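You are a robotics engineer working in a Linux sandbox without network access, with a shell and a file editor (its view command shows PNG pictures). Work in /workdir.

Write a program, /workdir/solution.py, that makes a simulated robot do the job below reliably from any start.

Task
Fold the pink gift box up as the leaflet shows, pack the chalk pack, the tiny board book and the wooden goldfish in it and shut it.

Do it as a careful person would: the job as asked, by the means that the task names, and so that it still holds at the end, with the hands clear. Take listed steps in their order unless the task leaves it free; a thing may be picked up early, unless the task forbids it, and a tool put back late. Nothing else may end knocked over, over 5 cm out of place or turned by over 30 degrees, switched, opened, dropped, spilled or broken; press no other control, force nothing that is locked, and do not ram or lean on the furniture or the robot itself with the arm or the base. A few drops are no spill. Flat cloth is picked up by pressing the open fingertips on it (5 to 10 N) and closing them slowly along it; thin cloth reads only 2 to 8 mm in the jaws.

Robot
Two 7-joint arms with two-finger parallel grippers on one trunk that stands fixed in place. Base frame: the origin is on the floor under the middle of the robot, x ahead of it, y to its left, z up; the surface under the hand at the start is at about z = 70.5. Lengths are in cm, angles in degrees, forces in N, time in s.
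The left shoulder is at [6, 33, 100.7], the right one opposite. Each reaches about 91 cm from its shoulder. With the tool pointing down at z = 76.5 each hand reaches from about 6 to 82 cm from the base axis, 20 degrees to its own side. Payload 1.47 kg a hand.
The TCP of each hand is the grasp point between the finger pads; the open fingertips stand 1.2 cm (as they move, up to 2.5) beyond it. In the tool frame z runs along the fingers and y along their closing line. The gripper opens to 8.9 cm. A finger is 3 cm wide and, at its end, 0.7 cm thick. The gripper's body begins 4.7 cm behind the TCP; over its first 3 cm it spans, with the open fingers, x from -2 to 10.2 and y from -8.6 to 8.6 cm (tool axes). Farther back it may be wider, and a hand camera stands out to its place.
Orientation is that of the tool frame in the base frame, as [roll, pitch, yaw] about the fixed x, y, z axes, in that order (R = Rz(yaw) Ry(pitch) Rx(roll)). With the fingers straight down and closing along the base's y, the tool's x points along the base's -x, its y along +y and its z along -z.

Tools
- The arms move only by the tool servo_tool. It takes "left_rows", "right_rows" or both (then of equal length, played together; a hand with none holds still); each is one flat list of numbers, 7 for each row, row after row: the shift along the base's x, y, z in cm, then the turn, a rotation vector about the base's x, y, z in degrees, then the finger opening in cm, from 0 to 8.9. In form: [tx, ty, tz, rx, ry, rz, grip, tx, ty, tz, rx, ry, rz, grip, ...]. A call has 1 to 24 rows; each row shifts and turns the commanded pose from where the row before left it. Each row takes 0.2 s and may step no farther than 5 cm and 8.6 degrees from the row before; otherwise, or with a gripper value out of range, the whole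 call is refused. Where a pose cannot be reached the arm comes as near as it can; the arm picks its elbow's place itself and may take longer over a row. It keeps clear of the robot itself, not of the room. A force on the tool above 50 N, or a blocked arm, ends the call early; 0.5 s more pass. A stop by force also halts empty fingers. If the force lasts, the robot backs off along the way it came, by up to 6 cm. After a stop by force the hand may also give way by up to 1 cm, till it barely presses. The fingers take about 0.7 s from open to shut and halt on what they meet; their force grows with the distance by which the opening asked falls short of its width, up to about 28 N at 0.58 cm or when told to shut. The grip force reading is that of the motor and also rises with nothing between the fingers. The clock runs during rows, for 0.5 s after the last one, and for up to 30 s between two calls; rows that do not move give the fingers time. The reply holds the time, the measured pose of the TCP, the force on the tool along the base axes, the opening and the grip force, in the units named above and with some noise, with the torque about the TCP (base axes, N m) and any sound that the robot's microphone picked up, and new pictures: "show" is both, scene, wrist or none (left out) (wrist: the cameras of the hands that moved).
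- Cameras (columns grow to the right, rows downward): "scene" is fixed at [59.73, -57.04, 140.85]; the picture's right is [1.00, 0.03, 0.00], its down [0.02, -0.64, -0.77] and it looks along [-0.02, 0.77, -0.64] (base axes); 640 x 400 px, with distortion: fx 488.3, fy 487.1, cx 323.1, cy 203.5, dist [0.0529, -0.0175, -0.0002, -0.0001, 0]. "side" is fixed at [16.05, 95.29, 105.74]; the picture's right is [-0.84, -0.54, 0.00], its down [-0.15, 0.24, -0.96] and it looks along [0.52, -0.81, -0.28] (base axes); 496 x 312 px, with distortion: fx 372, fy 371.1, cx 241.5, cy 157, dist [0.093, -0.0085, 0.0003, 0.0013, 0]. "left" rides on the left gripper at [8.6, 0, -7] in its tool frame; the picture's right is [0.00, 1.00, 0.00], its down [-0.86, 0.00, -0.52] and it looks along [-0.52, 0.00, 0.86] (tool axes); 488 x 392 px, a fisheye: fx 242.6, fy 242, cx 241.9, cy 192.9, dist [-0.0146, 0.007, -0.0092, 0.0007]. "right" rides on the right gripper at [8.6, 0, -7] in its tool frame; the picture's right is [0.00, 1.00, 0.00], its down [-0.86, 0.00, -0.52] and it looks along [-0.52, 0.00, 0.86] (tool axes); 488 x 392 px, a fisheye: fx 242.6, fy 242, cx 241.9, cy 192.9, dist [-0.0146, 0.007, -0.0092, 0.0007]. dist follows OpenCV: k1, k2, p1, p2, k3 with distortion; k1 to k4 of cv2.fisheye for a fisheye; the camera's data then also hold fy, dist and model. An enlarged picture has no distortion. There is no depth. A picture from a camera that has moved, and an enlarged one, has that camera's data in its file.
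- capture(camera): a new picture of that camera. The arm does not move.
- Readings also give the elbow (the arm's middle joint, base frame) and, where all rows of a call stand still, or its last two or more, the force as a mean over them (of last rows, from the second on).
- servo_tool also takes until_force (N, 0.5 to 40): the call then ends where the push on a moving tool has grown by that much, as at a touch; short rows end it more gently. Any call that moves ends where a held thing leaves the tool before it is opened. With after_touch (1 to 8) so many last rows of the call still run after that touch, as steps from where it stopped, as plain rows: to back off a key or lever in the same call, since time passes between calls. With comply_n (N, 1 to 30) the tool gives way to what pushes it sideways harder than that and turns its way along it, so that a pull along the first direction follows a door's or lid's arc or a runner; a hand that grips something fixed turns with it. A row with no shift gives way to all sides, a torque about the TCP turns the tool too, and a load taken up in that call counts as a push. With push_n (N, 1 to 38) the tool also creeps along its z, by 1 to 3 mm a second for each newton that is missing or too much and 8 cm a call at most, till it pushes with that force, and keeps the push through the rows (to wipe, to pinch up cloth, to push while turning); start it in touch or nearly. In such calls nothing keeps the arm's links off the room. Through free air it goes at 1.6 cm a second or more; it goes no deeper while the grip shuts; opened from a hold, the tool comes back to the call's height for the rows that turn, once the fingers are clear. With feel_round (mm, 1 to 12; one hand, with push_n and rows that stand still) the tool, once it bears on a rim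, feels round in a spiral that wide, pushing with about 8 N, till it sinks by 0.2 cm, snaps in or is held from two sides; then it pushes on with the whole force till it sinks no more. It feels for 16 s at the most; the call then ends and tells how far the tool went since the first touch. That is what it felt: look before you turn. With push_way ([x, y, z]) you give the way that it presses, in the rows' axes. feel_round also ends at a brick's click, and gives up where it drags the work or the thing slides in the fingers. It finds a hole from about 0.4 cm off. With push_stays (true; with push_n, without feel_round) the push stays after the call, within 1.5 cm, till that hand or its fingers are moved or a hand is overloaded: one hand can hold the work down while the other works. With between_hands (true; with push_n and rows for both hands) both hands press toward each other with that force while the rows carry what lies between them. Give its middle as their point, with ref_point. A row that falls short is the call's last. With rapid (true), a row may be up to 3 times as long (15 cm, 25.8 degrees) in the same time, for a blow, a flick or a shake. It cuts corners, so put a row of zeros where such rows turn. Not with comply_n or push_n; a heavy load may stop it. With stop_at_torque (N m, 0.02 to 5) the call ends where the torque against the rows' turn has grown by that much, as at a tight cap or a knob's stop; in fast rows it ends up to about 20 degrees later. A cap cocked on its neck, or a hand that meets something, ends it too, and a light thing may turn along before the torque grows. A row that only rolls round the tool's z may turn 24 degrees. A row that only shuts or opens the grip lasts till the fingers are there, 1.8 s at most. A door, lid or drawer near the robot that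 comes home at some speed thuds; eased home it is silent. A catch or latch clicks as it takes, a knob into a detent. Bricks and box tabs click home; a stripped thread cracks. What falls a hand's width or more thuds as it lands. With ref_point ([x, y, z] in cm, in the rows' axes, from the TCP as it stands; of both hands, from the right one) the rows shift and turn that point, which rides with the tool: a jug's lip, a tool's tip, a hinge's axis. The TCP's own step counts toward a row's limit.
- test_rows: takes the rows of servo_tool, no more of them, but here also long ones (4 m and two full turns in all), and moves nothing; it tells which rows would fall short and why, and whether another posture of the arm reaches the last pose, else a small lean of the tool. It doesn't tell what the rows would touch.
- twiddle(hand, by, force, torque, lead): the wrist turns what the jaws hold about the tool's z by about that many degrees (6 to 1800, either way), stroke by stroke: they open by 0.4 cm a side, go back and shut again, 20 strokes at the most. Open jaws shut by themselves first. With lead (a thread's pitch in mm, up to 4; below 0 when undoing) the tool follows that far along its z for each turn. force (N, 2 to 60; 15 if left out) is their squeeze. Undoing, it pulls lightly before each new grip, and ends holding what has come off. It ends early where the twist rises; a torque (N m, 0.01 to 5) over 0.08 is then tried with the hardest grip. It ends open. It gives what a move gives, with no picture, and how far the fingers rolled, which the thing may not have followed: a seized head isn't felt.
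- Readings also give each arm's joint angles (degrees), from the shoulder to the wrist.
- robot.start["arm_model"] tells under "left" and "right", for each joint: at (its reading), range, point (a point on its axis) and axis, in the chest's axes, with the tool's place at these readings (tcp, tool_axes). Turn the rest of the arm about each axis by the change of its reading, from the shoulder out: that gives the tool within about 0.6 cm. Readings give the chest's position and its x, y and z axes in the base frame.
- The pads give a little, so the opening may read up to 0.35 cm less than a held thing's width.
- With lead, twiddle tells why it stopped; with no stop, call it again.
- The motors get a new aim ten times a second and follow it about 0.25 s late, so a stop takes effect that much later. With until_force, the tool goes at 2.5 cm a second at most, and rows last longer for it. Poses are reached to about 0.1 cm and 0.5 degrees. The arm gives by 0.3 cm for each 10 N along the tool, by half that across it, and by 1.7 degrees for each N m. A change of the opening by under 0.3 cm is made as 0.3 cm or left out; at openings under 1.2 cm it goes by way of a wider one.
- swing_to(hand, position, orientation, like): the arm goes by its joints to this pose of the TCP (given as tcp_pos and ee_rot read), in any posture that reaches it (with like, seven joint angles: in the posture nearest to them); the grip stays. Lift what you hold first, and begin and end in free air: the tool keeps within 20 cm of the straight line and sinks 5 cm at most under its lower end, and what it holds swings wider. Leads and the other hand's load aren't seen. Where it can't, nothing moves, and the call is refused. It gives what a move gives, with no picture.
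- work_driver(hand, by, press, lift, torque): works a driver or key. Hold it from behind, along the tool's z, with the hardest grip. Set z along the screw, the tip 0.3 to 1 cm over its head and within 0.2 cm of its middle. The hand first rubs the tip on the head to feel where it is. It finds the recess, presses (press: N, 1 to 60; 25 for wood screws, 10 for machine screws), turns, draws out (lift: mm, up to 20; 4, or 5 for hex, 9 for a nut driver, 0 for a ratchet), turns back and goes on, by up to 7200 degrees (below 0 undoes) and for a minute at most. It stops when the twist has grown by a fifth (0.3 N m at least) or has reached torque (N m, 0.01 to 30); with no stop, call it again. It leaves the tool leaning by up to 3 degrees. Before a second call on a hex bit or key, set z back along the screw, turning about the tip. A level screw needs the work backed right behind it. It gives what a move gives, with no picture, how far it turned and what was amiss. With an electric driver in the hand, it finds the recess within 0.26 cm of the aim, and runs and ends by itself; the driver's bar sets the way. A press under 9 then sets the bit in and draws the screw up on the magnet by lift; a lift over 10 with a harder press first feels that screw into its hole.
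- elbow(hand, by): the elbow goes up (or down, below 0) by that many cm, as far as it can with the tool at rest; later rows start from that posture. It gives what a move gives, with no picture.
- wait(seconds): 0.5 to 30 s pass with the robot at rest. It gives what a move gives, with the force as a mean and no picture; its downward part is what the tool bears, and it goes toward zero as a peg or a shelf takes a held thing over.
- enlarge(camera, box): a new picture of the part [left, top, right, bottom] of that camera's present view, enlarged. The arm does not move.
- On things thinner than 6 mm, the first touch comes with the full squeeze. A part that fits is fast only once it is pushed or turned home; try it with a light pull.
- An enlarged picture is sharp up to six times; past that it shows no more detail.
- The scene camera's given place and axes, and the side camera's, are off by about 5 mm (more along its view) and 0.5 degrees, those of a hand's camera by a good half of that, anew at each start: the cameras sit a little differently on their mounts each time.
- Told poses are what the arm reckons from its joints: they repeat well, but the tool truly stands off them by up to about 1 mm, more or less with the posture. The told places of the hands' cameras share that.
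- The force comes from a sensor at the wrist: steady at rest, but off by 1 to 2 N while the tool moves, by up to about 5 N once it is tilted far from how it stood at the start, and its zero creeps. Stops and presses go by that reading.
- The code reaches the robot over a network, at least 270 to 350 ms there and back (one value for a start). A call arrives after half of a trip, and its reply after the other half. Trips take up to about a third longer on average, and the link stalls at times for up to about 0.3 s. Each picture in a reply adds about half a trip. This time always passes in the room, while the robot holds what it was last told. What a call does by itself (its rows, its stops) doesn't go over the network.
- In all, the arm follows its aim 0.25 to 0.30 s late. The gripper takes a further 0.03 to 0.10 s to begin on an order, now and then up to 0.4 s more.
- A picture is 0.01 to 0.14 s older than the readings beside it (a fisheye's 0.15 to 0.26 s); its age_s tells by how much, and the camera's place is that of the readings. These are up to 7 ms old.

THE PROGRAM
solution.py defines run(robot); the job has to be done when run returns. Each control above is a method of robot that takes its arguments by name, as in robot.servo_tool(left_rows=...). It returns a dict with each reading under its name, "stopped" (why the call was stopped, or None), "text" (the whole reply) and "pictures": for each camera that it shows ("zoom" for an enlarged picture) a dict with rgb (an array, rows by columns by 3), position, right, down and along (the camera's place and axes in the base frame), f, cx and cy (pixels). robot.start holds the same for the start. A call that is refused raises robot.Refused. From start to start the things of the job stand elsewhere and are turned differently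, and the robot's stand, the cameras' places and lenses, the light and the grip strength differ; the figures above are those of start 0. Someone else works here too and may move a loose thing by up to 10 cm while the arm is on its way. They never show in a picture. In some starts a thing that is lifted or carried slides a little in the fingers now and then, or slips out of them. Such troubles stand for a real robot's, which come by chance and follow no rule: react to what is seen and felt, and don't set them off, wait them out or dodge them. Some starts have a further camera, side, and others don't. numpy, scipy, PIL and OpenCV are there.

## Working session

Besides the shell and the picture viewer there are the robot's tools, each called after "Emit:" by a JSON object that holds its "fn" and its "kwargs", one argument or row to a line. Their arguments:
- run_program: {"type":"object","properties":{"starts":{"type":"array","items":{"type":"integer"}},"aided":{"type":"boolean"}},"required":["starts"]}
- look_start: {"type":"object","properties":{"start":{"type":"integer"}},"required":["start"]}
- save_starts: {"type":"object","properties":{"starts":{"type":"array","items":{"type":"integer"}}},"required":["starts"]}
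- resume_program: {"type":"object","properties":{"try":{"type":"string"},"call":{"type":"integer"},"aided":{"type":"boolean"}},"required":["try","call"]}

Start 0 reads:
t: 0.0
left_tcp_pos: [44.99, 34.6, 102.73]
left_ee_rot: [-180.0, 0.0, 179.9]
left_wrist_force: [0.0, 0.0, 0.0]
left_moment: [0.0, 0.0, 0.0]
left_grip_width: 8.88
left_gripper_force: 0.1
left_joint angles: [-33.3, -19.4, 26.8, 124.3, 9.0, 73.4, 169.6]
left_elbow: [2.91, 28.1, 129.9]
right_tcp_pos: [49.58, -8.08, 102.17]
right_ee_rot: [179.9, 0.0, -180.0]
right_wrist_force: [0.0, 0.0, 0.0]
right_moment: [0.0, 0.0, 0.0]
right_grip_width: 8.88
right_gripper_force: 0.1
right_joint angles: [7.8, 4.9, 23.0, 102.5, -2.0, 72.9, -148.7]
right_elbow: [13.01, -30.0, 129.51]
chest position: [-0.01, -0.01, 100.71]
chest axes: [[1.0, -0.0002, 0.0], [0.0002, 1.0, 0.0], [0.0, 0.0, 1.0]]
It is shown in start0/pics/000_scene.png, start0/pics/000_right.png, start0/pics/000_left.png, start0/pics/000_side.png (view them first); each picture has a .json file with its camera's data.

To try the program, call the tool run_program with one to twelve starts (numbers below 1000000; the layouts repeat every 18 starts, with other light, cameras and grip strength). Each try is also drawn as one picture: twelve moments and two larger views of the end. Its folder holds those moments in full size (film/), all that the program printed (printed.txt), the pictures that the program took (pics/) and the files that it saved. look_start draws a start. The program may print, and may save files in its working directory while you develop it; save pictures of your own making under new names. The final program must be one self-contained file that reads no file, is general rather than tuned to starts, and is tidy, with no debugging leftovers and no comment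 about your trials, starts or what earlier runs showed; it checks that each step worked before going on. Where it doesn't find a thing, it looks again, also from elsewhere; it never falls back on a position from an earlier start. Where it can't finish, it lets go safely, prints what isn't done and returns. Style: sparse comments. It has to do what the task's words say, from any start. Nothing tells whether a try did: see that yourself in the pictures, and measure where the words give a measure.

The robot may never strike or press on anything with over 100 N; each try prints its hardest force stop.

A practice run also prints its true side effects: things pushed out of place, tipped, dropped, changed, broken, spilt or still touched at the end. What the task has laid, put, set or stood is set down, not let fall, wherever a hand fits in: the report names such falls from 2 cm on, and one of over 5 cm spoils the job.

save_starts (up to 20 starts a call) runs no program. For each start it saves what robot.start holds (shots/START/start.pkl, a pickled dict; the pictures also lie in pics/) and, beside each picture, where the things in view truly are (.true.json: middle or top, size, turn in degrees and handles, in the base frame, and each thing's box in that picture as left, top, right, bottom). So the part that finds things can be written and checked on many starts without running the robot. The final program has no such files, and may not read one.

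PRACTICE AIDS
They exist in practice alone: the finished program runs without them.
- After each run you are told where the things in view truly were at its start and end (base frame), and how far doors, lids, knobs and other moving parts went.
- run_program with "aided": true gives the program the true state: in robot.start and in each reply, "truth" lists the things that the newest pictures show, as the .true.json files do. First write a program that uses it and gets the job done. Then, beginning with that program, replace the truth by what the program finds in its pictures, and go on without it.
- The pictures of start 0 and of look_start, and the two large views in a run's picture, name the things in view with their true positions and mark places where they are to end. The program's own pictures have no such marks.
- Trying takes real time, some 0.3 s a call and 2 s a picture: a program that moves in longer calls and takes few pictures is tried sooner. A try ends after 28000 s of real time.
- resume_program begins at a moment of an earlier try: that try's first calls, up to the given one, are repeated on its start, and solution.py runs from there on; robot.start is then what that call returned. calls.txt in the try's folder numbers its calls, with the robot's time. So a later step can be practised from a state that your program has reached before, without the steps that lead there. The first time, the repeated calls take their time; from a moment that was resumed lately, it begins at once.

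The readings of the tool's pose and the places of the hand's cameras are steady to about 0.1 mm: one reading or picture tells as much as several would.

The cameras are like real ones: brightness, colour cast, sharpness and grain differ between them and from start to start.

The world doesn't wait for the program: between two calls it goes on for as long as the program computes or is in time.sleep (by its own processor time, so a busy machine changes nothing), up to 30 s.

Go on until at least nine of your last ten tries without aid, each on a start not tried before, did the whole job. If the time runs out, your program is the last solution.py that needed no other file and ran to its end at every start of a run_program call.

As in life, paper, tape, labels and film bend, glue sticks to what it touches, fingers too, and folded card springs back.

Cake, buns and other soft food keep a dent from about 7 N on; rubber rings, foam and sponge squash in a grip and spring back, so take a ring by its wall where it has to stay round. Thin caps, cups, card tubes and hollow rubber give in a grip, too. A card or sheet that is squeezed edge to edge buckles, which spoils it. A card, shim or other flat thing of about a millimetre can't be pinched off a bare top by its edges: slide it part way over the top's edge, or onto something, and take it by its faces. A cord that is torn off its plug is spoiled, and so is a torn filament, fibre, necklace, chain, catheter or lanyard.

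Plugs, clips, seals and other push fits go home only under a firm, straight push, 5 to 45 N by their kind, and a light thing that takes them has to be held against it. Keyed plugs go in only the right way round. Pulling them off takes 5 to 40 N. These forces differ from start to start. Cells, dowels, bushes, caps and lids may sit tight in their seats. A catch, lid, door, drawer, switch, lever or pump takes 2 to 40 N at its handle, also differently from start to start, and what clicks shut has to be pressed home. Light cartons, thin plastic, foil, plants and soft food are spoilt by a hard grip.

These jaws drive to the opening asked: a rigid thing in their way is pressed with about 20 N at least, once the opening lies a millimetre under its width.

```bash
cd /workdir; ls -laR . | head -50; cat start0/pics/*.json; nproc; free -g; python3 -c "import cv2, scipy, numpy; print(cv2.__version__, scipy.__version__, numpy.__version__)"
```

```text
.:
total 16
drwxr-xr-x  4 agent agent 4096 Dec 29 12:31 .
drwxr-xr-x 22 root  root  4096 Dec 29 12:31 ..
drwxr-xr-x  2 agent agent 4096 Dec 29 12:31 pics
drwxr-xr-x  3 agent agent 4096 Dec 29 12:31 start0

./pics:
total 8
drwxr-xr-x 2 agent agent 4096 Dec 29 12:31 .
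drwxr-xr-x 4 agent agent 4096 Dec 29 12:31 ..

./start0:
total 12
drwxr-xr-x 3 agent agent 4096 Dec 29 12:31 .
drwxr-xr-x 4 agent agent 4096 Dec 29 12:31 ..
drwxr-xr-x 2 agent agent 4096 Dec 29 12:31 pics

./start0/pics:
total 1200
drwxr-xr-x 2 agent agent   4096 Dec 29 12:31 .
drwxr-xr-x 3 agent agent   4096 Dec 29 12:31 ..
-rw-r--r-- 1 agent agent    270 Jan  1  1970 000_left.json
-rw-r--r-- 1 agent agent 287305 Jan  1  1970 000_left.png
-rw-r--r-- 1 agent agent    271 Jan  1  1970 000_right.json
-rw-r--r-- 1 agent agent 253868 Jan  1  1970 000_right.png
-rw-r--r-- 1 agent agent    276 Jan  1  1970 000_scene.json
-rw-r--r-- 1 agent agent 410406 Jan  1  1970 000_scene.png
-rw-r--r-- 1 agent agent    272 Jan  1  1970 000_side.json
-rw-r--r-- 1 agent agent 244208 Jan  1  1970 000_side.png
{"position": [36.25, 34.69, 109.73], "right": [0.0005, 1.0, -0.0015], "down": [0.8559, 0.0004, 0.5171], "along": [0.5171, -0.0015, -0.8559], "f": 242.6, "cx": 241.9, "cy": 192.9, "fy": 242.0, "dist": [-0.0146, 0.007, -0.0092, 0.0007], "model": "fisheye", "age_s": 0.204}{"position": [40.95, -8.05, 109.05], "right": [-0.0004, 1.0, -0.0003], "down": [0.8551, 0.0005, 0.5184], "along": [0.5184, -0.0001, -0.8551], "f": 242.6, "cx": 241.9, "cy": 192.9, "fy": 242.0, "dist": [-0.0146, 0.007, -0.0092, 0.0007], "model": "fisheye", "age_s": 0.242}{"position": [59.73, -57.04, 140.85], "right": [0.9995, 0.0307, 0.0], "down": [0.0198, -0.6424, -0.7661], "along": [-0.0235, 0.7658, -0.6427], "f": 488.3, "cx": 323.1, "cy": 203.5, "fy": 487.1, "dist": [0.0529, -0.0175, -0.0002, -0.0001, 0], "model": "radial", "age_s": 0.094}{"position": [16.05, 95.29, 105.74], "right": [-0.8404, -0.542, 0.0], "down": [-0.1542, 0.2391, -0.9587], "along": [0.5196, -0.8056, -0.2845], "f": 372.0, "cx": 241.5, "cy": 157.0, "fy":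 371.1, "dist": [0.093, -0.0085, 0.0003, 0.0013, 0], "model": "radial", "age_s": 0.09}2
               total        used        free      shared  buff/cache   available
Mem:               3           0           3           0           0           3
Swap:              0           0           0
4.12.0 1.16.1 2.3.5
```

View /workdir/start0/pics/000_scene.png

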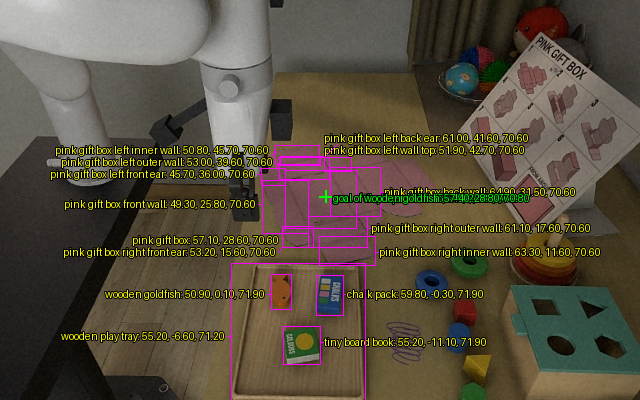

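View /workdir/start0/pics/000_right.png

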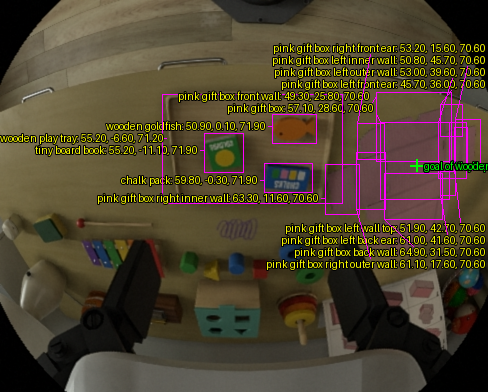

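View /workdir/start0/pics/000_left.png

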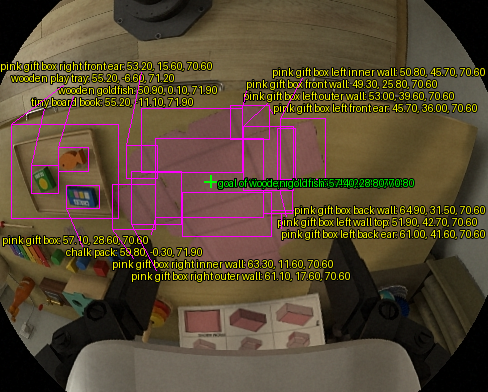

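View /workdir/start0/pics/000_side.png

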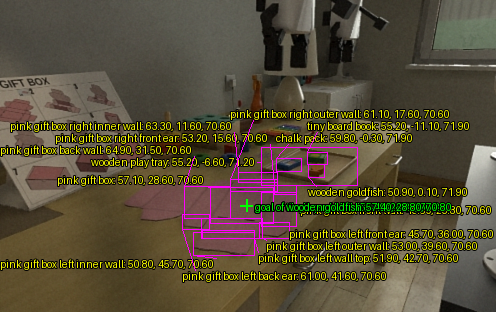

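Emit:
{"fn": "save_starts", "kwargs": {
  "starts": [0,1,2,3,4,5,6,7,8,9,10,11,12,13,14,15,16,17]
}}

```text
shots/0: start.pkl, pics/000_scene.true.json, pics/000_right.true.json, pics/000_left.true.json, pics/000_side.true.json
shots/1: start.pkl, pics/000_scene.true.json, pics/000_right.true.json, pics/000_left.true.json, pics/000_side.true.json
shots/2: start.pkl, pics/000_scene.true.json, pics/000_right.true.json, pics/000_left.true.json, pics/000_side.true.json
shots/3: start.pkl, pics/000_scene.true.json, pics/000_right.true.json, pics/000_left.true.json, pics/000_side.true.json
shots/4: start.pkl, pics/000_scene.true.json, pics/000_right.true.json, pics/000_left.true.json, pics/000_side.true.json
shots/5: start.pkl, pics/000_scene.true.json, pics/000_right.true.json, pics/000_left.true.json, pics/000_side.true.json
shots/6: start.pkl, pics/000_scene.true.json, pics/000_right.true.json, pics/000_left.true.json, pics/000_side.true.json
shots/7: start.pkl, pics/000_scene.true.json, pics/000_right.true.json, pics/000_left.true.json, pics/000_side.true.json
shots/8: start.pkl, pics/000_scene.true.json, pics/000_right.true.json, pics/000_left.true.json, pics/000_side.true.json
shots/9: start.pkl, pics/000_scene.true.json, pics/000_right.true.json, pics/000_left.true.json, pics/000_side.true.json
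shots/10: start.pkl, pics/000_scene.true.json, pics/000_right.true.json, pics/000_left.true.json, pics/000_side.true.json
shots/11: start.pkl, pics/000_scene.true.json, pics/000_right.true.json, pics/000_left.true.json, pics/000_side.true.json
shots/12: start.pkl, pics/000_scene.true.json, pics/000_right.true.json, pics/000_left.true.json, pics/000_side.true.json
shots/13: start.pkl, pics/000_scene.true.json, pics/000_right.true.json, pics/000_left.true.json, pics/000_side.true.json
shots/14: start.pkl, pics/000_scene.true.json, pics/000_right.true.json, pics/000_left.true.json, pics/000_side.true.json
shots/15: start.pkl, pics/000_scene.true.json, pics/000_right.true.json, pics/000_left.true.json, pics/000_side.true.json
shots/16: start.pkl, pics/000_scene.true.json, pics/000_right.true.json, pics/000_left.true.json, pics/000_side.true.json
shots/17: start.pkl, pics/000_scene.true.json, pics/000_right.true.json, pics/000_left.true.json, pics/000_side.true.json
```

```bash
cd /workdir; ls shots/0 shots/0/pics; cat shots/0/pics/000_scene.true.json; echo; python3 -c "
import pickle
d=pickle.load(open('shots/0/start.pkl','rb'))
for k,v in d.items():
    if k=='pictures':
        for c,p in v.items(): print(c,{a:(b if a!='rgb' else b.shape) for a,b in p.items()})
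    else: print(k,':',v)
"
```

```text
shots/0:
pics
start.pkl

shots/0/pics:
000_left.json
000_left.png
000_left.true.json
000_right.json
000_right.png
000_right.true.json
000_scene.json
000_scene.png
000_scene.true.json
000_side.json
000_side.png
000_side.true.json
{"time_s": 0.0, "things": [{"name": "pink gift box", "centre": [57.1, 28.6, 70.6], "size": [17.6, 10.8, 0.3], "yaw": -70.0, "tilt": 0, "foot_top_z": [70.5, 70.8], "box": [285, 170, 356, 228]}, {"name": "chalk pack", "centre": [59.8, -0.3, 71.9], "size": [7.5, 4.2, 1.6], "yaw": -95.0, "tilt": 0, "foot_top_z": [71.1, 72.7], "box": [316, 275, 343, 315]}, {"name": "pink gift box inside", "top": [57.4, 28.8, 70.8], "size": [13.2, 8.1], "yaw": -70.0}, {"name": "tiny board book", "centre": [55.2, -11.1, 71.9], "size": [5.2, 5.2, 1.7], "yaw": -78.0, "tilt": 0, "foot_top_z": [71.1, 72.8], "box": [283, 326, 320, 364]}, {"name": "wooden goldfish", "centre": [50.9, 0.1, 71.9], "size": [6.7, 3.6, 1.6], "yaw": -82.0, "tilt": 0, "foot_top_z": [71.1, 72.7], "box": [271, 274, 291, 309]}, {"name": "wooden play tray", "centre": [55.2, -6.6, 71.2], "size": [27.0, 20.0, 1.4], "yaw": -90.0, "tilt": 0, "foot_top_z": [70.5, 71.9], "box": [231, 263, 365, 404]}, {"name": "pink gift box left front ear", "centre": [45.7, 36.0, 70.6], "handles": [[45.4, 37.8, 70.6]], "moves": "turns", "axis": [0.94, 0.35, 0.0], "pivot": [46.3, 33.7, 70.6], "now": -0.0, "shut_open": [90.0, 0.0], "box": [261, 168, 285, 185]}, {"name": "pink gift box left outer wall", "centre": [53.0, 39.6, 70.6], "moves": "turns", "axis": [0.94, 0.35, 0.0], "pivot": [54.0, 36.9, 70.6], "now": -0.0, "shut_open": [90.0, 0.0], "box": [279, 157, 329, 179]}, {"name": "pink gift box front wall", "centre": [49.3, 25.8, 70.6], "moves": "turns", "axis": [-0.35, 0.94, 0.0], "pivot":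 [52.0, 26.7, 70.6], "now": 0.0, "shut_open": [90.0, 0.0], "box": [262, 180, 308, 233]}, {"name": "pink gift box left wall top", "centre": [51.9, 42.7, 70.6], "moves": "turns", "axis": [0.94, 0.35, 0.0], "pivot": [52.0, 42.3, 70.6], "now": 0.0, "shut_open": [90.0, 0.0], "box": [280, 156, 320, 165]}, {"name": "pink gift box left inner wall", "centre": [50.8, 45.7, 70.6], "handles": [[50.1, 47.6, 70.6]], "moves": "turns", "axis": [0.94, 0.35, 0.0], "pivot": [51.8, 43.0, 70.6], "now": 0.0, "shut_open": [90.0, 0.0], "box": [275, 145, 319, 164]}, {"name": "pink gift box left back ear", "centre": [61.0, 41.6, 70.6], "handles": [[60.0, 43.2, 70.6]], "moves": "turns", "axis": [0.94, 0.35, 0.0], "pivot": [62.0, 39.5, 70.6], "now": 0.0, "shut_open": [90.0, 0.0], "box": [324, 157, 351, 171]}, {"name": "pink gift box back wall", "centre": [64.9, 31.5, 70.6], "moves": "turns", "axis": [0.35, -0.94, 0.0], "pivot": [62.1, 30.5, 70.6], "now": -0.0, "shut_open": [90.0, 0.0], "box": [330, 167, 380, 216]}, {"name": "pink gift box right front ear", "centre": [53.2, 15.6, 70.6], "handles": [[54.2, 14.0, 70.6]], "moves": "turns", "axis": [-0.94, -0.35, 0.0], "pivot": [52.1, 17.8, 70.6], "now": -0.0, "shut_open": [90.0, 0.0], "box": [282, 226, 313, 247]}, {"name": "pink gift box right inner wall", "centre": [63.3, 11.6, 70.6], "handles": [[64.1, 9.6, 70.6]], "moves": "turns", "axis": [-0.94, -0.35, 0.0], "pivot": [62.4, 14.2, 70.6], "now": 0.0, "shut_open": [90.0, 0.0], "box": [319, 236, 375, 265]}, {"name": "pink gift box right outer wall", "centre": [61.1, 17.6, 70.6], "moves": "turns", "axis": [-0.94, -0.35, 0.0], "pivot": [60.1, 20.3, 70.6], "now": -0.0, "shut_open": [90.0, 0.0], "box": [308, 216, 367, 247]}]}
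stopped : None
text : t: 0.0
left_tcp_pos: [44.99, 34.6, 102.73]
left_ee_rot: [-180.0, 0.0, 179.9]
left_wrist_force: [0.0, 0.0, 0.0]
left_moment: [0.0, 0.0, 0.0]
left_grip_width: 8.88
left_gripper_force: 0.1
left_joint angles: [-33.3, -19.4, 26.8, 124.3, 9.0, 73.4, 169.6]
left_elbow: [2.91, 28.1, 129.9]
right_tcp_pos: [49.58, -8.08, 102.17]
right_ee_rot: [179.9, 0.0, -180.0]
right_wrist_force: [0.0, 0.0, 0.0]
right_moment: [0.0, 0.0, 0.0]
right_grip_width: 8.88
right_gripper_force: 0.1
right_joint angles: [7.8, 4.9, 23.0, 102.5, -2.0, 72.9, -148.7]
right_elbow: [13.01, -30.0, 129.51]
chest position: [-0.01, -0.01, 100.71]
chest axes: [[1.0, -0.0002, 0.0], [0.0002, 1.0, 0.0], [0.0, 0.0, 1.0]]
t : 0.0
left_tcp_pos : [44.99, 34.6, 102.73]
left_ee_rot : [-180.0, 0.0, 179.9]
left_wrist_force : [0.0, 0.0, 0.0]
left_moment : [0.0, 0.0, 0.0]
left_grip_width : 8.88
left_gripper_force : 0.1
left_joint angles : [-33.3, -19.4, 26.8, 124.3, 9.0, 73.4, 169.6]
left_elbow : [2.91, 28.1, 129.9]
right_tcp_pos : [49.58, -8.08, 102.17]
right_ee_rot : [179.9, 0.0, -180.0]
right_wrist_force : [0.0, 0.0, 0.0]
right_moment : [0.0, 0.0, 0.0]
right_grip_width : 8.88
right_gripper_force : 0.1
right_joint angles : [7.8, 4.9, 23.0, 102.5, -2.0, 72.9, -148.7]
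right_elbow : [13.01, -30.0, 129.51]
chest position : [-0.01, -0.01, 100.71]
chest axes : [[1.0, -0.0002, 0.0], [0.0002, 1.0, 0.0], [0.0, 0.0, 1.0]]
scene {'position': array([ 59.73, -57.04, 140.85]), 'right': array([0.9995, 0.0307, 0.    ]), 'down': array([ 0.0198, -0.6424, -0.7661]), 'along': array([-0.0235,  0.7658, -0.6427]), 'f': 488.3, 'cx': 323.1, 'cy': 203.5, 'fy': 487.1, 'dist': array([ 0.0529, -0.0175, -0.0002, -0.0001,  0.    ]), 'model': 'radial', 'age_s': 0.094, 'rgb': (400, 640, 3)}
right {'position': array([ 40.95,  -8.05, 109.05]), 'right': array([-4.e-04,  1.e+00, -3.e-04]), 'down': array([8.551e-01, 5.000e-04, 5.184e-01]), 'along': array([ 5.184e-01, -1.000e-04, -8.551e-01]), 'f': 242.6, 'cx': 241.9, 'cy': 192.9, 'fy': 242.0, 'dist': array([-0.0146,  0.007 , -0.0092,  0.0007]), 'model': 'fisheye', 'age_s': 0.242, 'rgb': (392, 488, 3)}
left {'position': array([ 36.25,  34.69, 109.73]), 'right': array([ 5.0e-04,  1.0e+00, -1.5e-03]), 'down': array([8.559e-01, 4.000e-04, 5.171e-01]), 'along': array([ 0.5171, -0.0015, -0.8559]), 'f': 242.6, 'cx': 241.9, 'cy': 192.9, 'fy': 242.0, 'dist': array([-0.0146,  0.007 , -0.0092,  0.0007]), 'model': 'fisheye', 'age_s': 0.204, 'rgb': (392, 488, 3)}
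side {'position': array([ 16.05,  95.29, 105.74]), 'right': array([-0.8404, -0.542 ,  0.    ]), 'down': array([-0.1542,  0.2391, -0.9587]), 'along': array([ 0.5196, -0.8056, -0.2845]), 'f': 372.0, 'cx': 241.5, 'cy': 157.0, 'fy': 371.1, 'dist': array([ 0.093 , -0.0085,  0.0003,  0.0013,  0.    ]), 'model': 'radial', 'age_s': 0.09, 'rgb': (312, 496, 3)}
arm_model : {'left': {'at': [-33.26, -19.37, 26.78, 124.28, 8.98, 73.38, 169.57], 'range': [[-175.0, 175.0], [-116.0, 118.0], [-175.0, 175.0], [-3.0, 181.0], [-175.0, 175.0], [-95.0, 178.0], [-175.0, 175.0]], 'point': [[6.0, 33.0, 0.0], [6.0, 33.0, 0.0], [-2.13, 27.67, 27.64], [2.87, 28.12, 29.2], [37.52, 33.24, 26.71], [37.52, 33.24, 26.71], [44.99, 34.61, 17.0]], 'axis': [[0.0, 0.0, -1.0], [-0.5484, 0.8362, 0.0], [0.2773, 0.1818, -0.9434], [-0.134, 0.9796, 0.1494], [-0.9423, -0.1726, 0.2868], [-0.1802, 0.9836, -0.0001], [0.0007, 0.0002, 1.0]], 'slides': [False, False, False, False, False, False, False], 'tcp': [44.98, 34.6, 2.02], 'tool_axes': [[-1.0, 0.0009, 0.0007], [0.0009, 1.0, -0.0002], [-0.0007, -0.0002, -1.0]]}, 'right': {'at': [7.8, 4.94, 22.97, 102.5, -1.99, 72.89, -148.74], 'range': [[-175.0, 175.0], [-116.0, 118.0], [-175.0, 175.0], [-3.0, 181.0], [-175.0, 175.0], [-95.0, 178.0], [-175.0, 175.0]], 'point': [[6.0, -33.0, 0.0], [6.0, -33.0, 0.0], [8.5, -32.66, 29.19], [12.99, -29.97, 28.78], [43.06, -12.03, 26.15], [43.06, -12.03, 26.15], [49.56, -8.07, 16.45]], 'axis': [[0.0, 0.0, 1.0], [-0.1357, 0.9908, 0.0], [0.0853, 0.0117, 0.9963], [-0.5101, 0.8595, 0.0336], [0.8172, 0.4964, -0.293], [-0.5191, 0.8547, 0.0004], [0.0008, 0.001, -1.0]], 'slides': [False, False, False, False, False, False, False], 'tcp': [49.58, -8.06, 1.48], 'tool_axes': [[-1.0, -0.0002, -0.0008], [-0.0002, 1.0, 0.001], [0.0008, 0.001, -1.0]]}}
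```

```bash
cd /workdir; mkdir -p v; cat > tools_sheet.py <<'E'
import pickle, numpy as np, cv2, json
for cam in ['scene','left','right']:
    ims=[]
    for s in range(18):
        d=pickle.load(open(f'shots/{s}/start.pkl','rb'))
        im=d['pictures'][cam]['rgb'][:,:,::-1].copy()
        im=cv2.resize(im,(560,350) if cam=='scene' else (488,392))
        cv2.putText(im,str(s),(5,25),0,0.9,(0,255,255),2)
        ims.append(im)
    for h in range(2):
        cv2.imwrite(f'v/sheet_{cam}_{h}.jpg',np.vstack([np.hstack(ims[h*9+r*3:h*9+r*3+3]) for r in range(3)]))
for s in range(18):
    d=pickle.load(open(f'shots/{s}/start.pkl','rb'))
    T={}
    for c in ['scene','left','right','side']:
        try:
            for t in json.load(open(f'shots/{s}/pics/000_{c}.true.json'))['things']: T[t['name']]=t
        except FileNotFoundError: pass
    print(s,list(d['pictures']),d['left_tcp_pos'],d['right_tcp_pos'],d['chest position'])
    for n,t in T.items():
        if 'moves' not in t: print('    ',n,t.get('centre',t.get('top')),t['size'],t['yaw'])
    print('    ',[n.replace('pink gift box ','') for n,t in T.items() if 'moves' in t])
E
python3 tools_sheet.py
```

```text
0 ['scene', 'right', 'left', 'side'] [44.99, 34.6, 102.73] [49.58, -8.08, 102.17] [-0.01, -0.01, 100.71]
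     pink gift box [57.1, 28.6, 70.6] [17.6, 10.8, 0.3] -70.0
     chalk pack [59.8, -0.3, 71.9] [7.5, 4.2, 1.6] -95.0
     pink gift box inside [57.4, 28.8, 70.8] [13.2, 8.1] -70.0
     tiny board book [55.2, -11.1, 71.9] [5.2, 5.2, 1.7] -78.0
     wooden goldfish [50.9, 0.1, 71.9] [6.7, 3.6, 1.6] -82.0
     wooden play tray [55.2, -6.6, 71.2] [27.0, 20.0, 1.4] -90.0
     ['left front ear', 'left outer wall', 'front wall', 'left wall top', 'left inner wall', 'left back ear', 'back wall', 'right front ear', 'right inner wall', 'right outer wall']
1 ['scene', 'right', 'left', 'side'] [43.75, 15.26, 98.78] [40.14, -22.99, 104.0] [0.0, 0.01, 100.7]
     pink gift box [54.9, 15.7, 70.6] [17.6, 10.8, 0.3] -45.0
     chalk pack [53.3, -26.1, 71.9] [7.5, 4.2, 1.6] 83.0
     pink gift box inside [55.2, 16.0, 70.8] [13.2, 8.1] -45.0
     tiny board book [58.3, -15.6, 71.9] [5.2, 5.2, 1.7] 100.0
     wooden goldfish [62.1, -26.9, 71.9] [6.7, 3.6, 1.6] 96.0
     ['left front ear', 'front wall', 'left outer wall', 'left wall top', 'left inner wall', 'left back ear', 'back wall', 'right front ear', 'right outer wall', 'right wall top', 'right back ear']
2 ['scene', 'right', 'left', 'side'] [48.78, 21.65, 96.71] [44.25, -13.64, 100.13] [0.01, -0.02, 100.71]
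     pink gift box [50.4, 26.2, 70.6] [17.6, 10.8, 0.3] -85.0
     chalk pack [53.6, -12.2, 71.9] [7.5, 4.2, 1.6] -98.0
     pink gift box inside [50.8, 26.3, 70.8] [13.2, 8.1] -85.0
     tiny board book [48.6, -22.7, 71.9] [5.2, 5.2, 1.7] -81.0
     wooden goldfish [44.8, -11.4, 71.9] [6.7, 3.6, 1.6] -85.0
     wooden play tray [48.8, -18.2, 71.2] [27.0, 20.0, 1.4] -93.0
     ['right outer wall', 'front wall', 'right front ear', 'right wall top', 'back wall', 'right back ear', 'right inner wall', 'left outer wall', 'left front ear', 'left back ear']
3 ['scene', 'right', 'left', 'side'] [45.94, 27.55, 97.98] [43.47, -15.89, 102.82] [0.0, -0.01, 100.69]
     pink gift box [62.2, 22.4, 70.6] [17.6, 10.8, 0.3] -95.0
     chalk pack [65.1, -7.2, 71.9] [7.5, 4.2, 1.6] -94.0
     pink gift box inside [62.6, 22.4, 70.8] [13.2, 8.1] -95.0
     tiny board book [60.7, -18.0, 71.9] [5.2, 5.2, 1.7] -77.0
     wooden goldfish [56.2, -7.0, 71.9] [6.7, 3.6, 1.6] -81.0
     wooden play tray [60.6, -13.5, 71.2] [27.0, 20.0, 1.4] -89.0
     ['front wall', 'left front ear', 'right front ear', 'left outer wall', 'left wall top', 'left inner wall', 'right outer wall', 'right wall top', 'back wall', 'left back ear']
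4 ['scene', 'right', 'left', 'side'] [47.52, 24.37, 94.2] [61.2, -23.24, 94.86] [0.02, 0.0, 100.71]
     pink gift box [55.0, 25.2, 70.6] [17.6, 10.8, 0.3] -75.0
     chalk pack [48.5, -9.4, 71.9] [7.5, 4.2, 1.6] -16.0
     pink gift box inside [55.4, 25.4, 70.8] [13.2, 8.1] -75.0
     tiny board book [58.1, -16.0, 71.9] [5.2, 5.2, 1.7] 1.0
     wooden goldfish [46.4, -18.1, 71.9] [6.7, 3.6, 1.6] -3.0
     wooden play tray [53.7, -15.2, 71.2] [27.0, 20.0, 1.4] -11.0
     green hexagon block [75.8, -24.9, 72.4] [3.9, 3.4, 3.8] -39.0
     blue cylinder block [75.8, -14.3, 72.4] [3.4, 3.4, 3.8] -73.0
     yellow triangle block [78.5, -19.3, 72.4] [3.9, 3.4, 3.8] -56.0
     ['front wall', 'left front ear', 'right front ear', 'left outer wall', 'right outer wall', 'left wall top', 'back wall']
5 ['scene', 'right', 'left', 'side'] [45.75, 27.18, 98.61] [50.1, -8.0, 103.98] [0.02, -0.01, 100.69]
     pink gift box [63.4, 33.1, 70.6] [17.6, 10.8, 0.3] -81.0
     chalk pack [66.7, -10.1, 71.9] [7.5, 4.2, 1.6] 81.0
     pink gift box inside [63.8, 33.2, 70.8] [13.2, 8.1] -81.0
     tiny board book [72.0, 0.3, 71.9] [5.2, 5.2, 1.7] 98.0
     wooden goldfish [75.5, -11.1, 71.9] [6.7, 3.6, 1.6] 94.0
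     wooden play tray [71.7, -4.2, 71.2] [27.0, 20.0, 1.4] 86.0
     ['front wall', 'right front ear', 'left front ear', 'right outer wall', 'right wall top', 'right inner wall', 'left outer wall', 'left wall top', 'back wall', 'right back ear']
6 ['scene', 'right', 'left', 'side'] [48.71, 32.34, 98.44] [44.12, -13.78, 99.97] [-0.0, -0.0, 100.71]
     pink gift box [58.2, 26.5, 70.6] [17.6, 10.8, 0.3] -112.0
     chalk pack [55.6, -18.5, 71.9] [7.5, 4.2, 1.6] 77.0
     pink gift box inside [58.6, 26.4, 70.8] [13.2, 8.1] -112.0
     tiny board book [61.7, -8.6, 71.9] [5.2, 5.2, 1.7] 94.0
     wooden goldfish [64.4, -20.2, 71.9] [6.7, 3.6, 1.6] 90.0
     wooden play tray [61.1, -13.0, 71.2] [27.0, 20.0, 1.4] 82.0
     ['front wall', 'left front ear', 'right front ear', 'left outer wall', 'left wall top', 'right outer wall', 'back wall', 'left inner wall', 'right wall top', 'left back ear']
7 ['scene', 'right', 'left', 'side'] [43.72, 15.26, 104.77] [57.64, -20.61, 96.58] [-0.02, -0.0, 100.7]
     pink gift box [59.5, 21.7, 70.6] [17.6, 10.8, 0.3] -128.0
     chalk pack [61.4, -17.4, 71.9] [7.5, 4.2, 1.6] -93.0
     pink gift box inside [59.8, 21.4, 70.8] [13.2, 8.1] -128.0
     tiny board book [57.1, -28.3, 71.9] [5.2, 5.2, 1.7] -76.0
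     wooden goldfish [52.5, -17.3, 71.9] [6.7, 3.6, 1.6] -80.0
     wooden play tray [56.9, -23.8, 71.2] [27.0, 20.0, 1.4] -88.0
     blue cylinder block [80.8, -24.3, 72.4] [3.4, 3.4, 3.8] -73.0
     blue stacking ring [78.5, -12.0, 71.4] [6.0, 6.0, 1.8] -90.0
     red cube block [83.0, -19.0, 72.1] [3.2, 3.2, 3.2] -90.0
     yellow triangle block [83.5, -29.3, 72.4] [3.9, 3.4, 3.8] -56.0
     green hexagon block [80.8, -34.9, 72.4] [3.9, 3.4, 3.8] -39.0
     ['right front ear', 'right wall top', 'right outer wall', 'right inner wall', 'right lid wing']
8 ['scene', 'right', 'left', 'side'] [46.07, 25.78, 103.37] [63.96, -14.15, 94.46] [0.01, -0.01, 100.7]
     pink gift box [57.3, 31.6, 70.6] [17.6, 10.8, 0.3] -106.0
     chalk pack [65.3, -3.5, 71.9] [7.5, 4.2, 1.6] -94.0
     pink gift box inside [57.7, 31.5, 70.8] [13.2, 8.1] -106.0
     tiny board book [60.8, -14.2, 71.9] [5.2, 5.2, 1.7] -77.0
     wooden goldfish [56.4, -3.1, 71.9] [6.7, 3.6, 1.6] -81.0
     wooden play tray [60.7, -9.7, 71.2] [27.0, 20.0, 1.4] -89.0
     blue cylinder block [80.8, -9.3, 72.4] [3.4, 3.4, 3.8] -73.0
     green hexagon block [80.8, -19.9, 72.4] [3.9, 3.4, 3.8] -39.0
     yellow triangle block [83.5, -14.3, 72.4] [3.9, 3.4, 3.8] -56.0
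     red cube block [83.0, -4.0, 72.1] [3.2, 3.2, 3.2] -90.0
     blue stacking ring [78.5, 3.0, 71.4] [6.0, 6.0, 1.8] -90.0
     ['right front ear', 'front wall', 'right outer wall', 'right wall top', 'right inner wall']
9 ['scene', 'right', 'left', 'side'] [47.08, 25.18, 95.08] [44.8, -11.71, 99.97] [-0.01, -0.01, 100.7]
     pink gift box [57.0, 28.5, 70.6] [17.6, 10.8, 0.3] -115.0
     chalk pack [60.9, -6.7, 71.9] [7.5, 4.2, 1.6] -101.0
     pink gift box inside [57.4, 28.4, 70.8] [13.2, 8.1] -115.0
     tiny board book [55.3, -16.9, 71.9] [5.2, 5.2, 1.7] -84.0
     wooden goldfish [52.1, -5.4, 71.9] [6.7, 3.6, 1.6] -88.0
     wooden play tray [55.7, -12.4, 71.2] [27.0, 20.0, 1.4] -96.0
     ['right front ear', 'front wall', 'right outer wall', 'right wall top', 'right inner wall', 'right back ear', 'back wall', 'left front ear', 'left outer wall', 'left wall top']
10 ['scene', 'right', 'left', 'side'] [43.67, 15.2, 100.9] [46.1, -26.96, 102.22] [0.0, -0.01, 100.71]
     pink gift box [61.6, 17.0, 70.6] [17.6, 10.8, 0.3] -72.0
     chalk pack [59.1, -30.6, 71.9] [7.5, 4.2, 1.6] 88.0
     pink gift box inside [62.0, 17.2, 70.8] [13.2, 8.1] -72.0
     tiny board book [63.0, -19.6, 71.9] [5.2, 5.2, 1.7] 105.0
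     wooden goldfish [68.0, -30.5, 71.9] [6.7, 3.6, 1.6] 101.0
     wooden play tray [63.3, -24.1, 71.2] [27.0, 20.0, 1.4] 93.0
     ['front wall', 'left front ear', 'right front ear', 'left outer wall', 'left wall top', 'left inner wall', 'right outer wall', 'right wall top', 'back wall', 'left back ear']
11 ['scene', 'right', 'left', 'side'] [46.01, 17.16, 98.31] [46.51, -22.11, 98.75] [0.0, 0.01, 100.7]
     pink gift box [59.7, 20.1, 70.6] [17.6, 10.8, 0.3] -92.0
     chalk pack [56.6, -21.5, 71.9] [7.5, 4.2, 1.6] 86.0
     pink gift box inside [60.1, 20.1, 70.8] [13.2, 8.1] -92.0
     tiny board book [61.0, -10.7, 71.9] [5.2, 5.2, 1.7] 103.0
     wooden goldfish [65.5, -21.7, 71.9] [6.7, 3.6, 1.6] 99.0
     wooden play tray [61.0, -15.2, 71.2] [27.0, 20.0, 1.4] 91.0
     ['front wall', 'right front ear', 'left front ear', 'right outer wall', 'right wall top', 'right inner wall', 'left outer wall', 'back wall', 'left wall top', 'right back ear']
12 ['scene', 'right', 'left', 'side'] [44.25, 13.59, 103.44] [62.96, -21.8, 94.21] [-0.0, 0.02, 100.7]
     pink gift box [59.5, 20.1, 70.6] [17.6, 10.8, 0.3] -79.0
     chalk pack [49.4, -23.4, 71.9] [7.5, 4.2, 1.6] 77.0
     pink gift box inside [59.9, 20.2, 70.8] [13.2, 8.1] -79.0
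     tiny board book [55.4, -13.5, 71.9] [5.2, 5.2, 1.7] 94.0
     wooden goldfish [58.1, -25.1, 71.9] [6.7, 3.6, 1.6] 90.0
     wooden play tray [54.8, -17.9, 71.2] [27.0, 20.0, 1.4] 82.0
     green hexagon block [80.8, -19.9, 72.4] [3.9, 3.4, 3.8] -39.0
     yellow triangle block [83.5, -14.3, 72.4] [3.9, 3.4, 3.8] -56.0
     glockenspiel mallet [71.2, -37.0, 71.3] [20.0, 2.4, 2.4] -90.0
     blue cylinder block [80.8, -9.3, 72.4] [3.4, 3.4, 3.8] -73.0
     toy glockenspiel [80.0, -37.0, 71.8] [22.0, 12.5, 2.6] -90.0
     red cube block [83.0, -4.0, 72.1] [3.2, 3.2, 3.2] -90.0
     ['right inner wall', 'front wall', 'right front ear', 'middle birch drawer']
13 ['scene', 'right', 'left', 'side'] [45.81, 27.31, 103.47] [58.43, -19.87, 94.08] [0.0, 0.0, 100.71]
     pink gift box [56.2, 24.7, 70.6] [17.6, 10.8, 0.3] -126.0
     chalk pack [61.2, -6.2, 71.9] [7.5, 4.2, 1.6] -90.0
     pink gift box inside [56.5, 24.4, 70.8] [13.2, 8.1] -126.0
     tiny board book [57.6, -17.3, 71.9] [5.2, 5.2, 1.7] -73.0
     wooden goldfish [52.3, -6.6, 71.9] [6.7, 3.6, 1.6] -77.0
     wooden play tray [57.2, -12.8, 71.2] [27.0, 20.0, 1.4] -85.0
     green hexagon block [80.8, -19.9, 72.4] [3.9, 3.4, 3.8] -39.0
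     blue cylinder block [80.8, -9.3, 72.4] [3.4, 3.4, 3.8] -73.0
     glockenspiel mallet [71.2, -37.0, 71.3] [20.0, 2.4, 2.4] -90.0
     yellow triangle block [83.5, -14.3, 72.4] [3.9, 3.4, 3.8] -56.0
     toy glockenspiel [80.0, -37.0, 71.8] [22.0, 12.5, 2.6] -90.0
     ['front wall', 'right front ear', 'middle birch drawer', 'right outer wall', 'right lid wing']
14 ['scene', 'right', 'left', 'side'] [40.7, 31.96, 104.8] [46.08, -4.37, 97.42] [-0.0, 0.0, 100.71]
     pink gift box [58.1, 35.4, 70.6] [17.6, 10.8, 0.3] -88.0
     chalk pack [62.8, 2.2, 71.9] [7.5, 4.2, 1.6] -88.0
     pink gift box inside [58.5, 35.4, 70.8] [13.2, 8.1] -88.0
     tiny board book [59.6, -9.0, 71.9] [5.2, 5.2, 1.7] -71.0
     wooden goldfish [53.9, 1.5, 71.9] [6.7, 3.6, 1.6] -75.0
     wooden play tray [59.0, -4.5, 71.2] [27.0, 20.0, 1.4] -83.0
     blue cylinder block [80.8, -4.3, 72.4] [3.4, 3.4, 3.8] -73.0
     ['front wall', 'right front ear', 'right inner wall', 'left front ear', 'right wall top', 'right outer wall', 'middle birch drawer', 'left outer wall', 'left wall top']
15 ['scene', 'right', 'left', 'side'] [47.9, 15.6, 95.17] [49.29, -23.28, 94.5] [-0.01, 0.01, 100.7]
     pink gift box [55.4, 17.2, 70.6] [17.6, 10.8, 0.3] -68.0
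     chalk pack [64.5, -22.2, 71.9] [7.5, 4.2, 1.6] -169.0
     pink gift box inside [55.7, 17.3, 70.8] [13.2, 8.1] -68.0
     tiny board book [53.0, -20.7, 71.9] [5.2, 5.2, 1.7] -152.0
     wooden goldfish [62.5, -13.5, 71.9] [6.7, 3.6, 1.6] -156.0
     wooden play tray [57.3, -19.5, 71.2] [27.0, 20.0, 1.4] -164.0
     ['front wall', 'left front ear', 'right front ear', 'left outer wall', 'right outer wall', 'left wall top', 'back wall', 'right wall top', 'left back ear', 'left inner wall']
16 ['scene', 'right', 'left', 'side'] [48.4, 25.71, 102.11] [58.33, -25.69, 99.5] [0.0, 0.01, 100.7]
     pink gift box [46.2, 30.3, 70.6] [17.6, 10.8, 0.3] -80.0
     chalk pack [47.8, -29.0, 71.9] [7.5, 4.2, 1.6] 82.0
     pink gift box inside [46.6, 30.4, 70.8] [13.2, 8.1] -80.0
     tiny board book [53.0, -18.6, 71.9] [5.2, 5.2, 1.7] 99.0
     wooden goldfish [56.7, -29.9, 71.9] [6.7, 3.6, 1.6] 95.0
     wooden play tray [52.8, -23.1, 71.2] [27.0, 20.0, 1.4] 87.0
     glockenspiel mallet [66.2, -37.0, 71.3] [20.0, 2.4, 2.4] -90.0
     green hexagon block [75.8, -19.9, 72.4] [3.9, 3.4, 3.8] -39.0
     toy glockenspiel [75.0, -37.0, 71.8] [22.0, 12.5, 2.6] -90.0
     ['right outer wall', 'back wall', 'right back ear', 'right wall top', 'front wall', 'right front ear', 'right inner wall']
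17 ['scene', 'right', 'left', 'side'] [43.07, 17.04, 102.34] [61.09, -19.49, 93.96] [0.0, 0.0, 100.69]
     pink gift box [61.1, 19.3, 70.6] [17.6, 10.8, 0.3] -101.0
     chalk pack [56.3, -16.0, 71.9] [7.5, 4.2, 1.6] 2.0
     pink gift box inside [61.4, 19.2, 70.8] [13.2, 8.1] -101.0
     tiny board book [67.5, -19.2, 71.9] [5.2, 5.2, 1.7] 19.0
     wooden goldfish [57.1, -24.9, 71.9] [6.7, 3.6, 1.6] 15.0
     wooden play tray [63.1, -19.8, 71.2] [27.0, 20.0, 1.4] 7.0
     blue cylinder block [85.8, -19.3, 72.4] [3.4, 3.4, 3.8] -73.0
     blue stacking ring [83.5, -7.0, 71.4] [6.0, 6.0, 1.8] -90.0
     green hexagon block [85.8, -29.9, 72.4] [3.9, 3.4, 3.8] -39.0
     yellow triangle block [88.5, -24.3, 72.4] [3.9, 3.4, 3.8] -56.0
     red cube block [88.0, -14.0, 72.1] [3.2, 3.2, 3.2] -90.0
     ['right inner wall', 'right front ear', 'front wall', 'right wall top', 'right back ear']
```

View /workdir/v/sheet_scene_0.jpg

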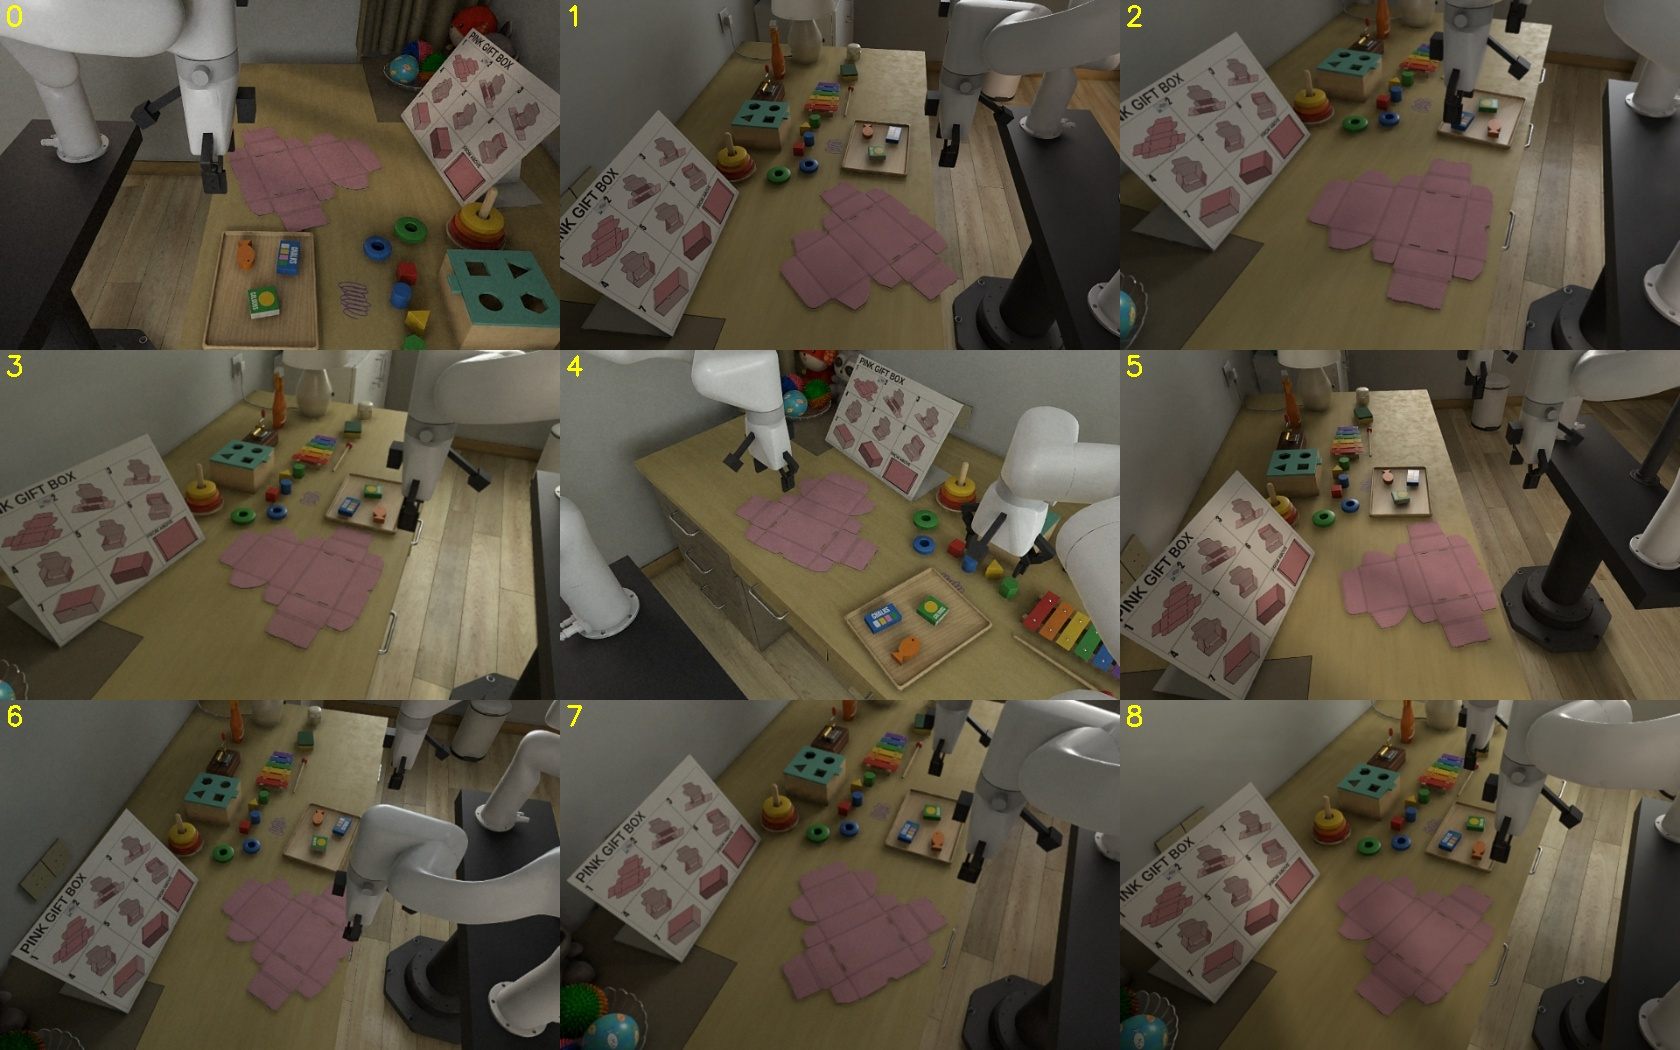

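View /workdir/v/sheet_scene_1.jpg

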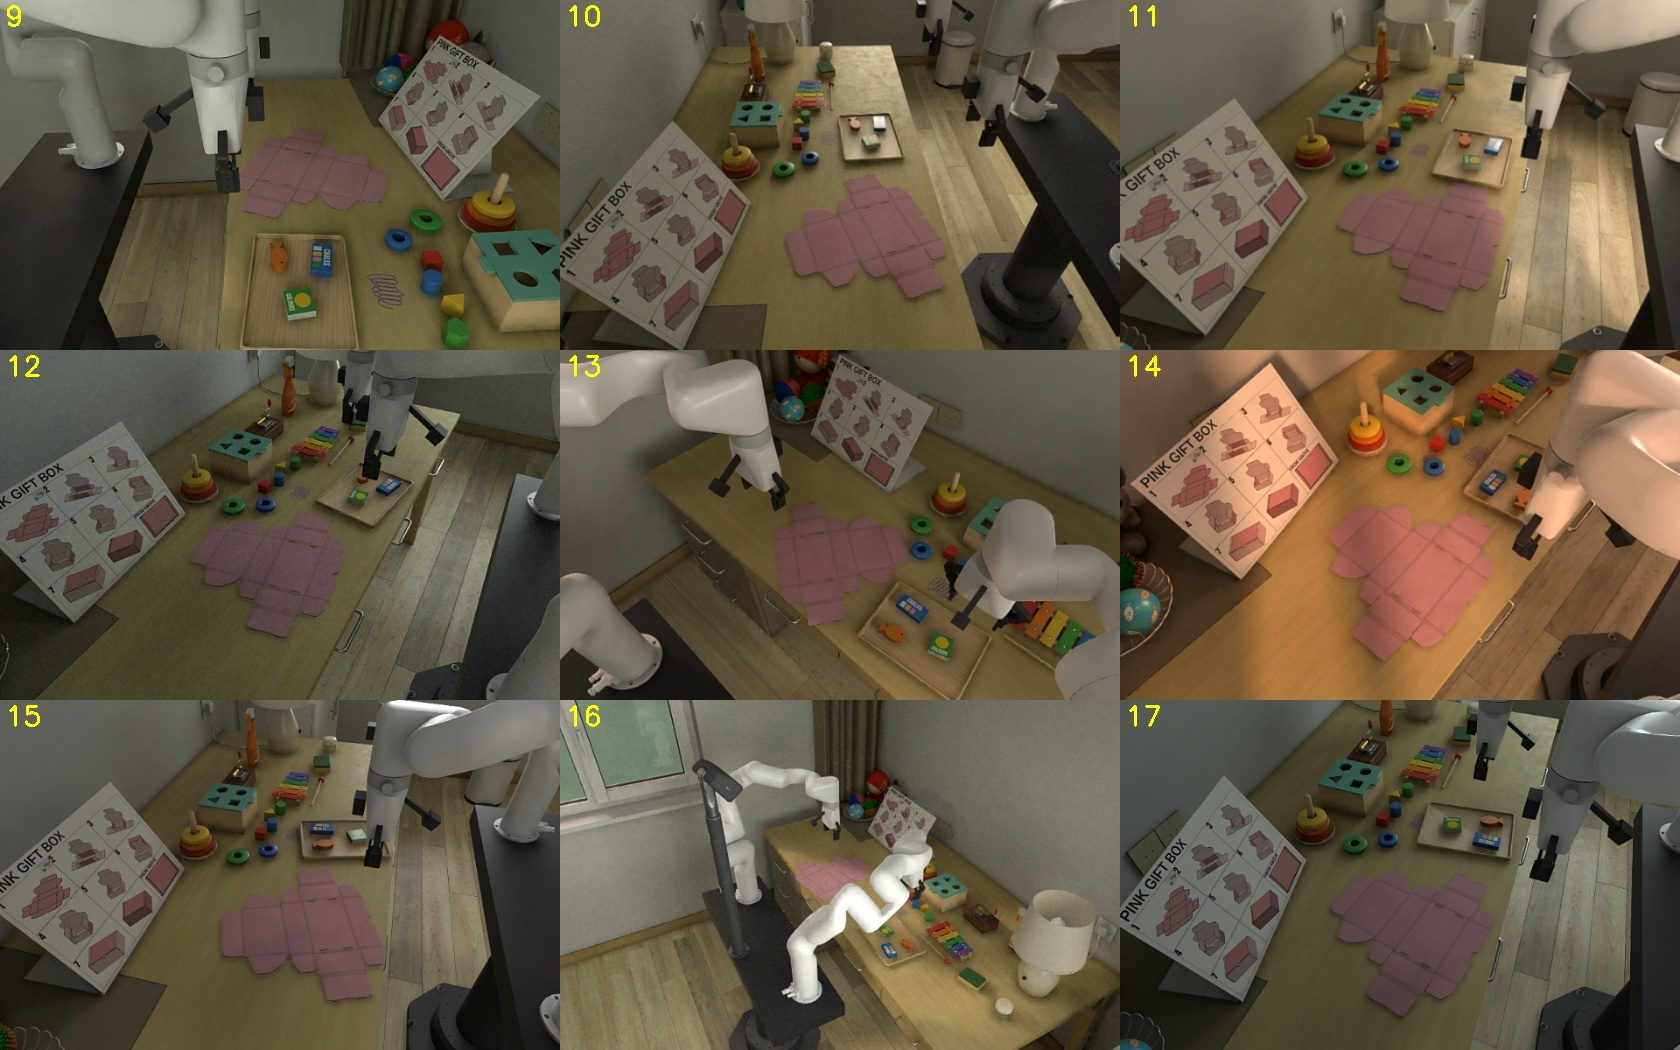

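```bash
cd /workdir; cat > solution.py <<'E'
import numpy as np, cv2, pickle
def run(robot):
    print(robot.start.get('truth'))
    r=robot.enlarge(camera='scene',box=[450,20,640,240])
    print(r['text'])
    print({k:(v if k!='rgb' else v.shape) for k,v in r['pictures']['zoom'].items()})
    r=robot.enlarge(camera='side',box=[0,60,180,220])
    r=robot.enlarge(camera='left',box=[110,80,340,280])
    r=robot.servo_tool(left_rows=[1,0,0,0,-6,0,8.9]*8+[0,0,0,0,0,0,8.9]*3,show='both')
    print(r['text'])
    r=robot.enlarge(camera='left',box=[160,120,330,270])
    print(r['text'])
    print(r.get('truth'))
E
```

```text
(no output)
```

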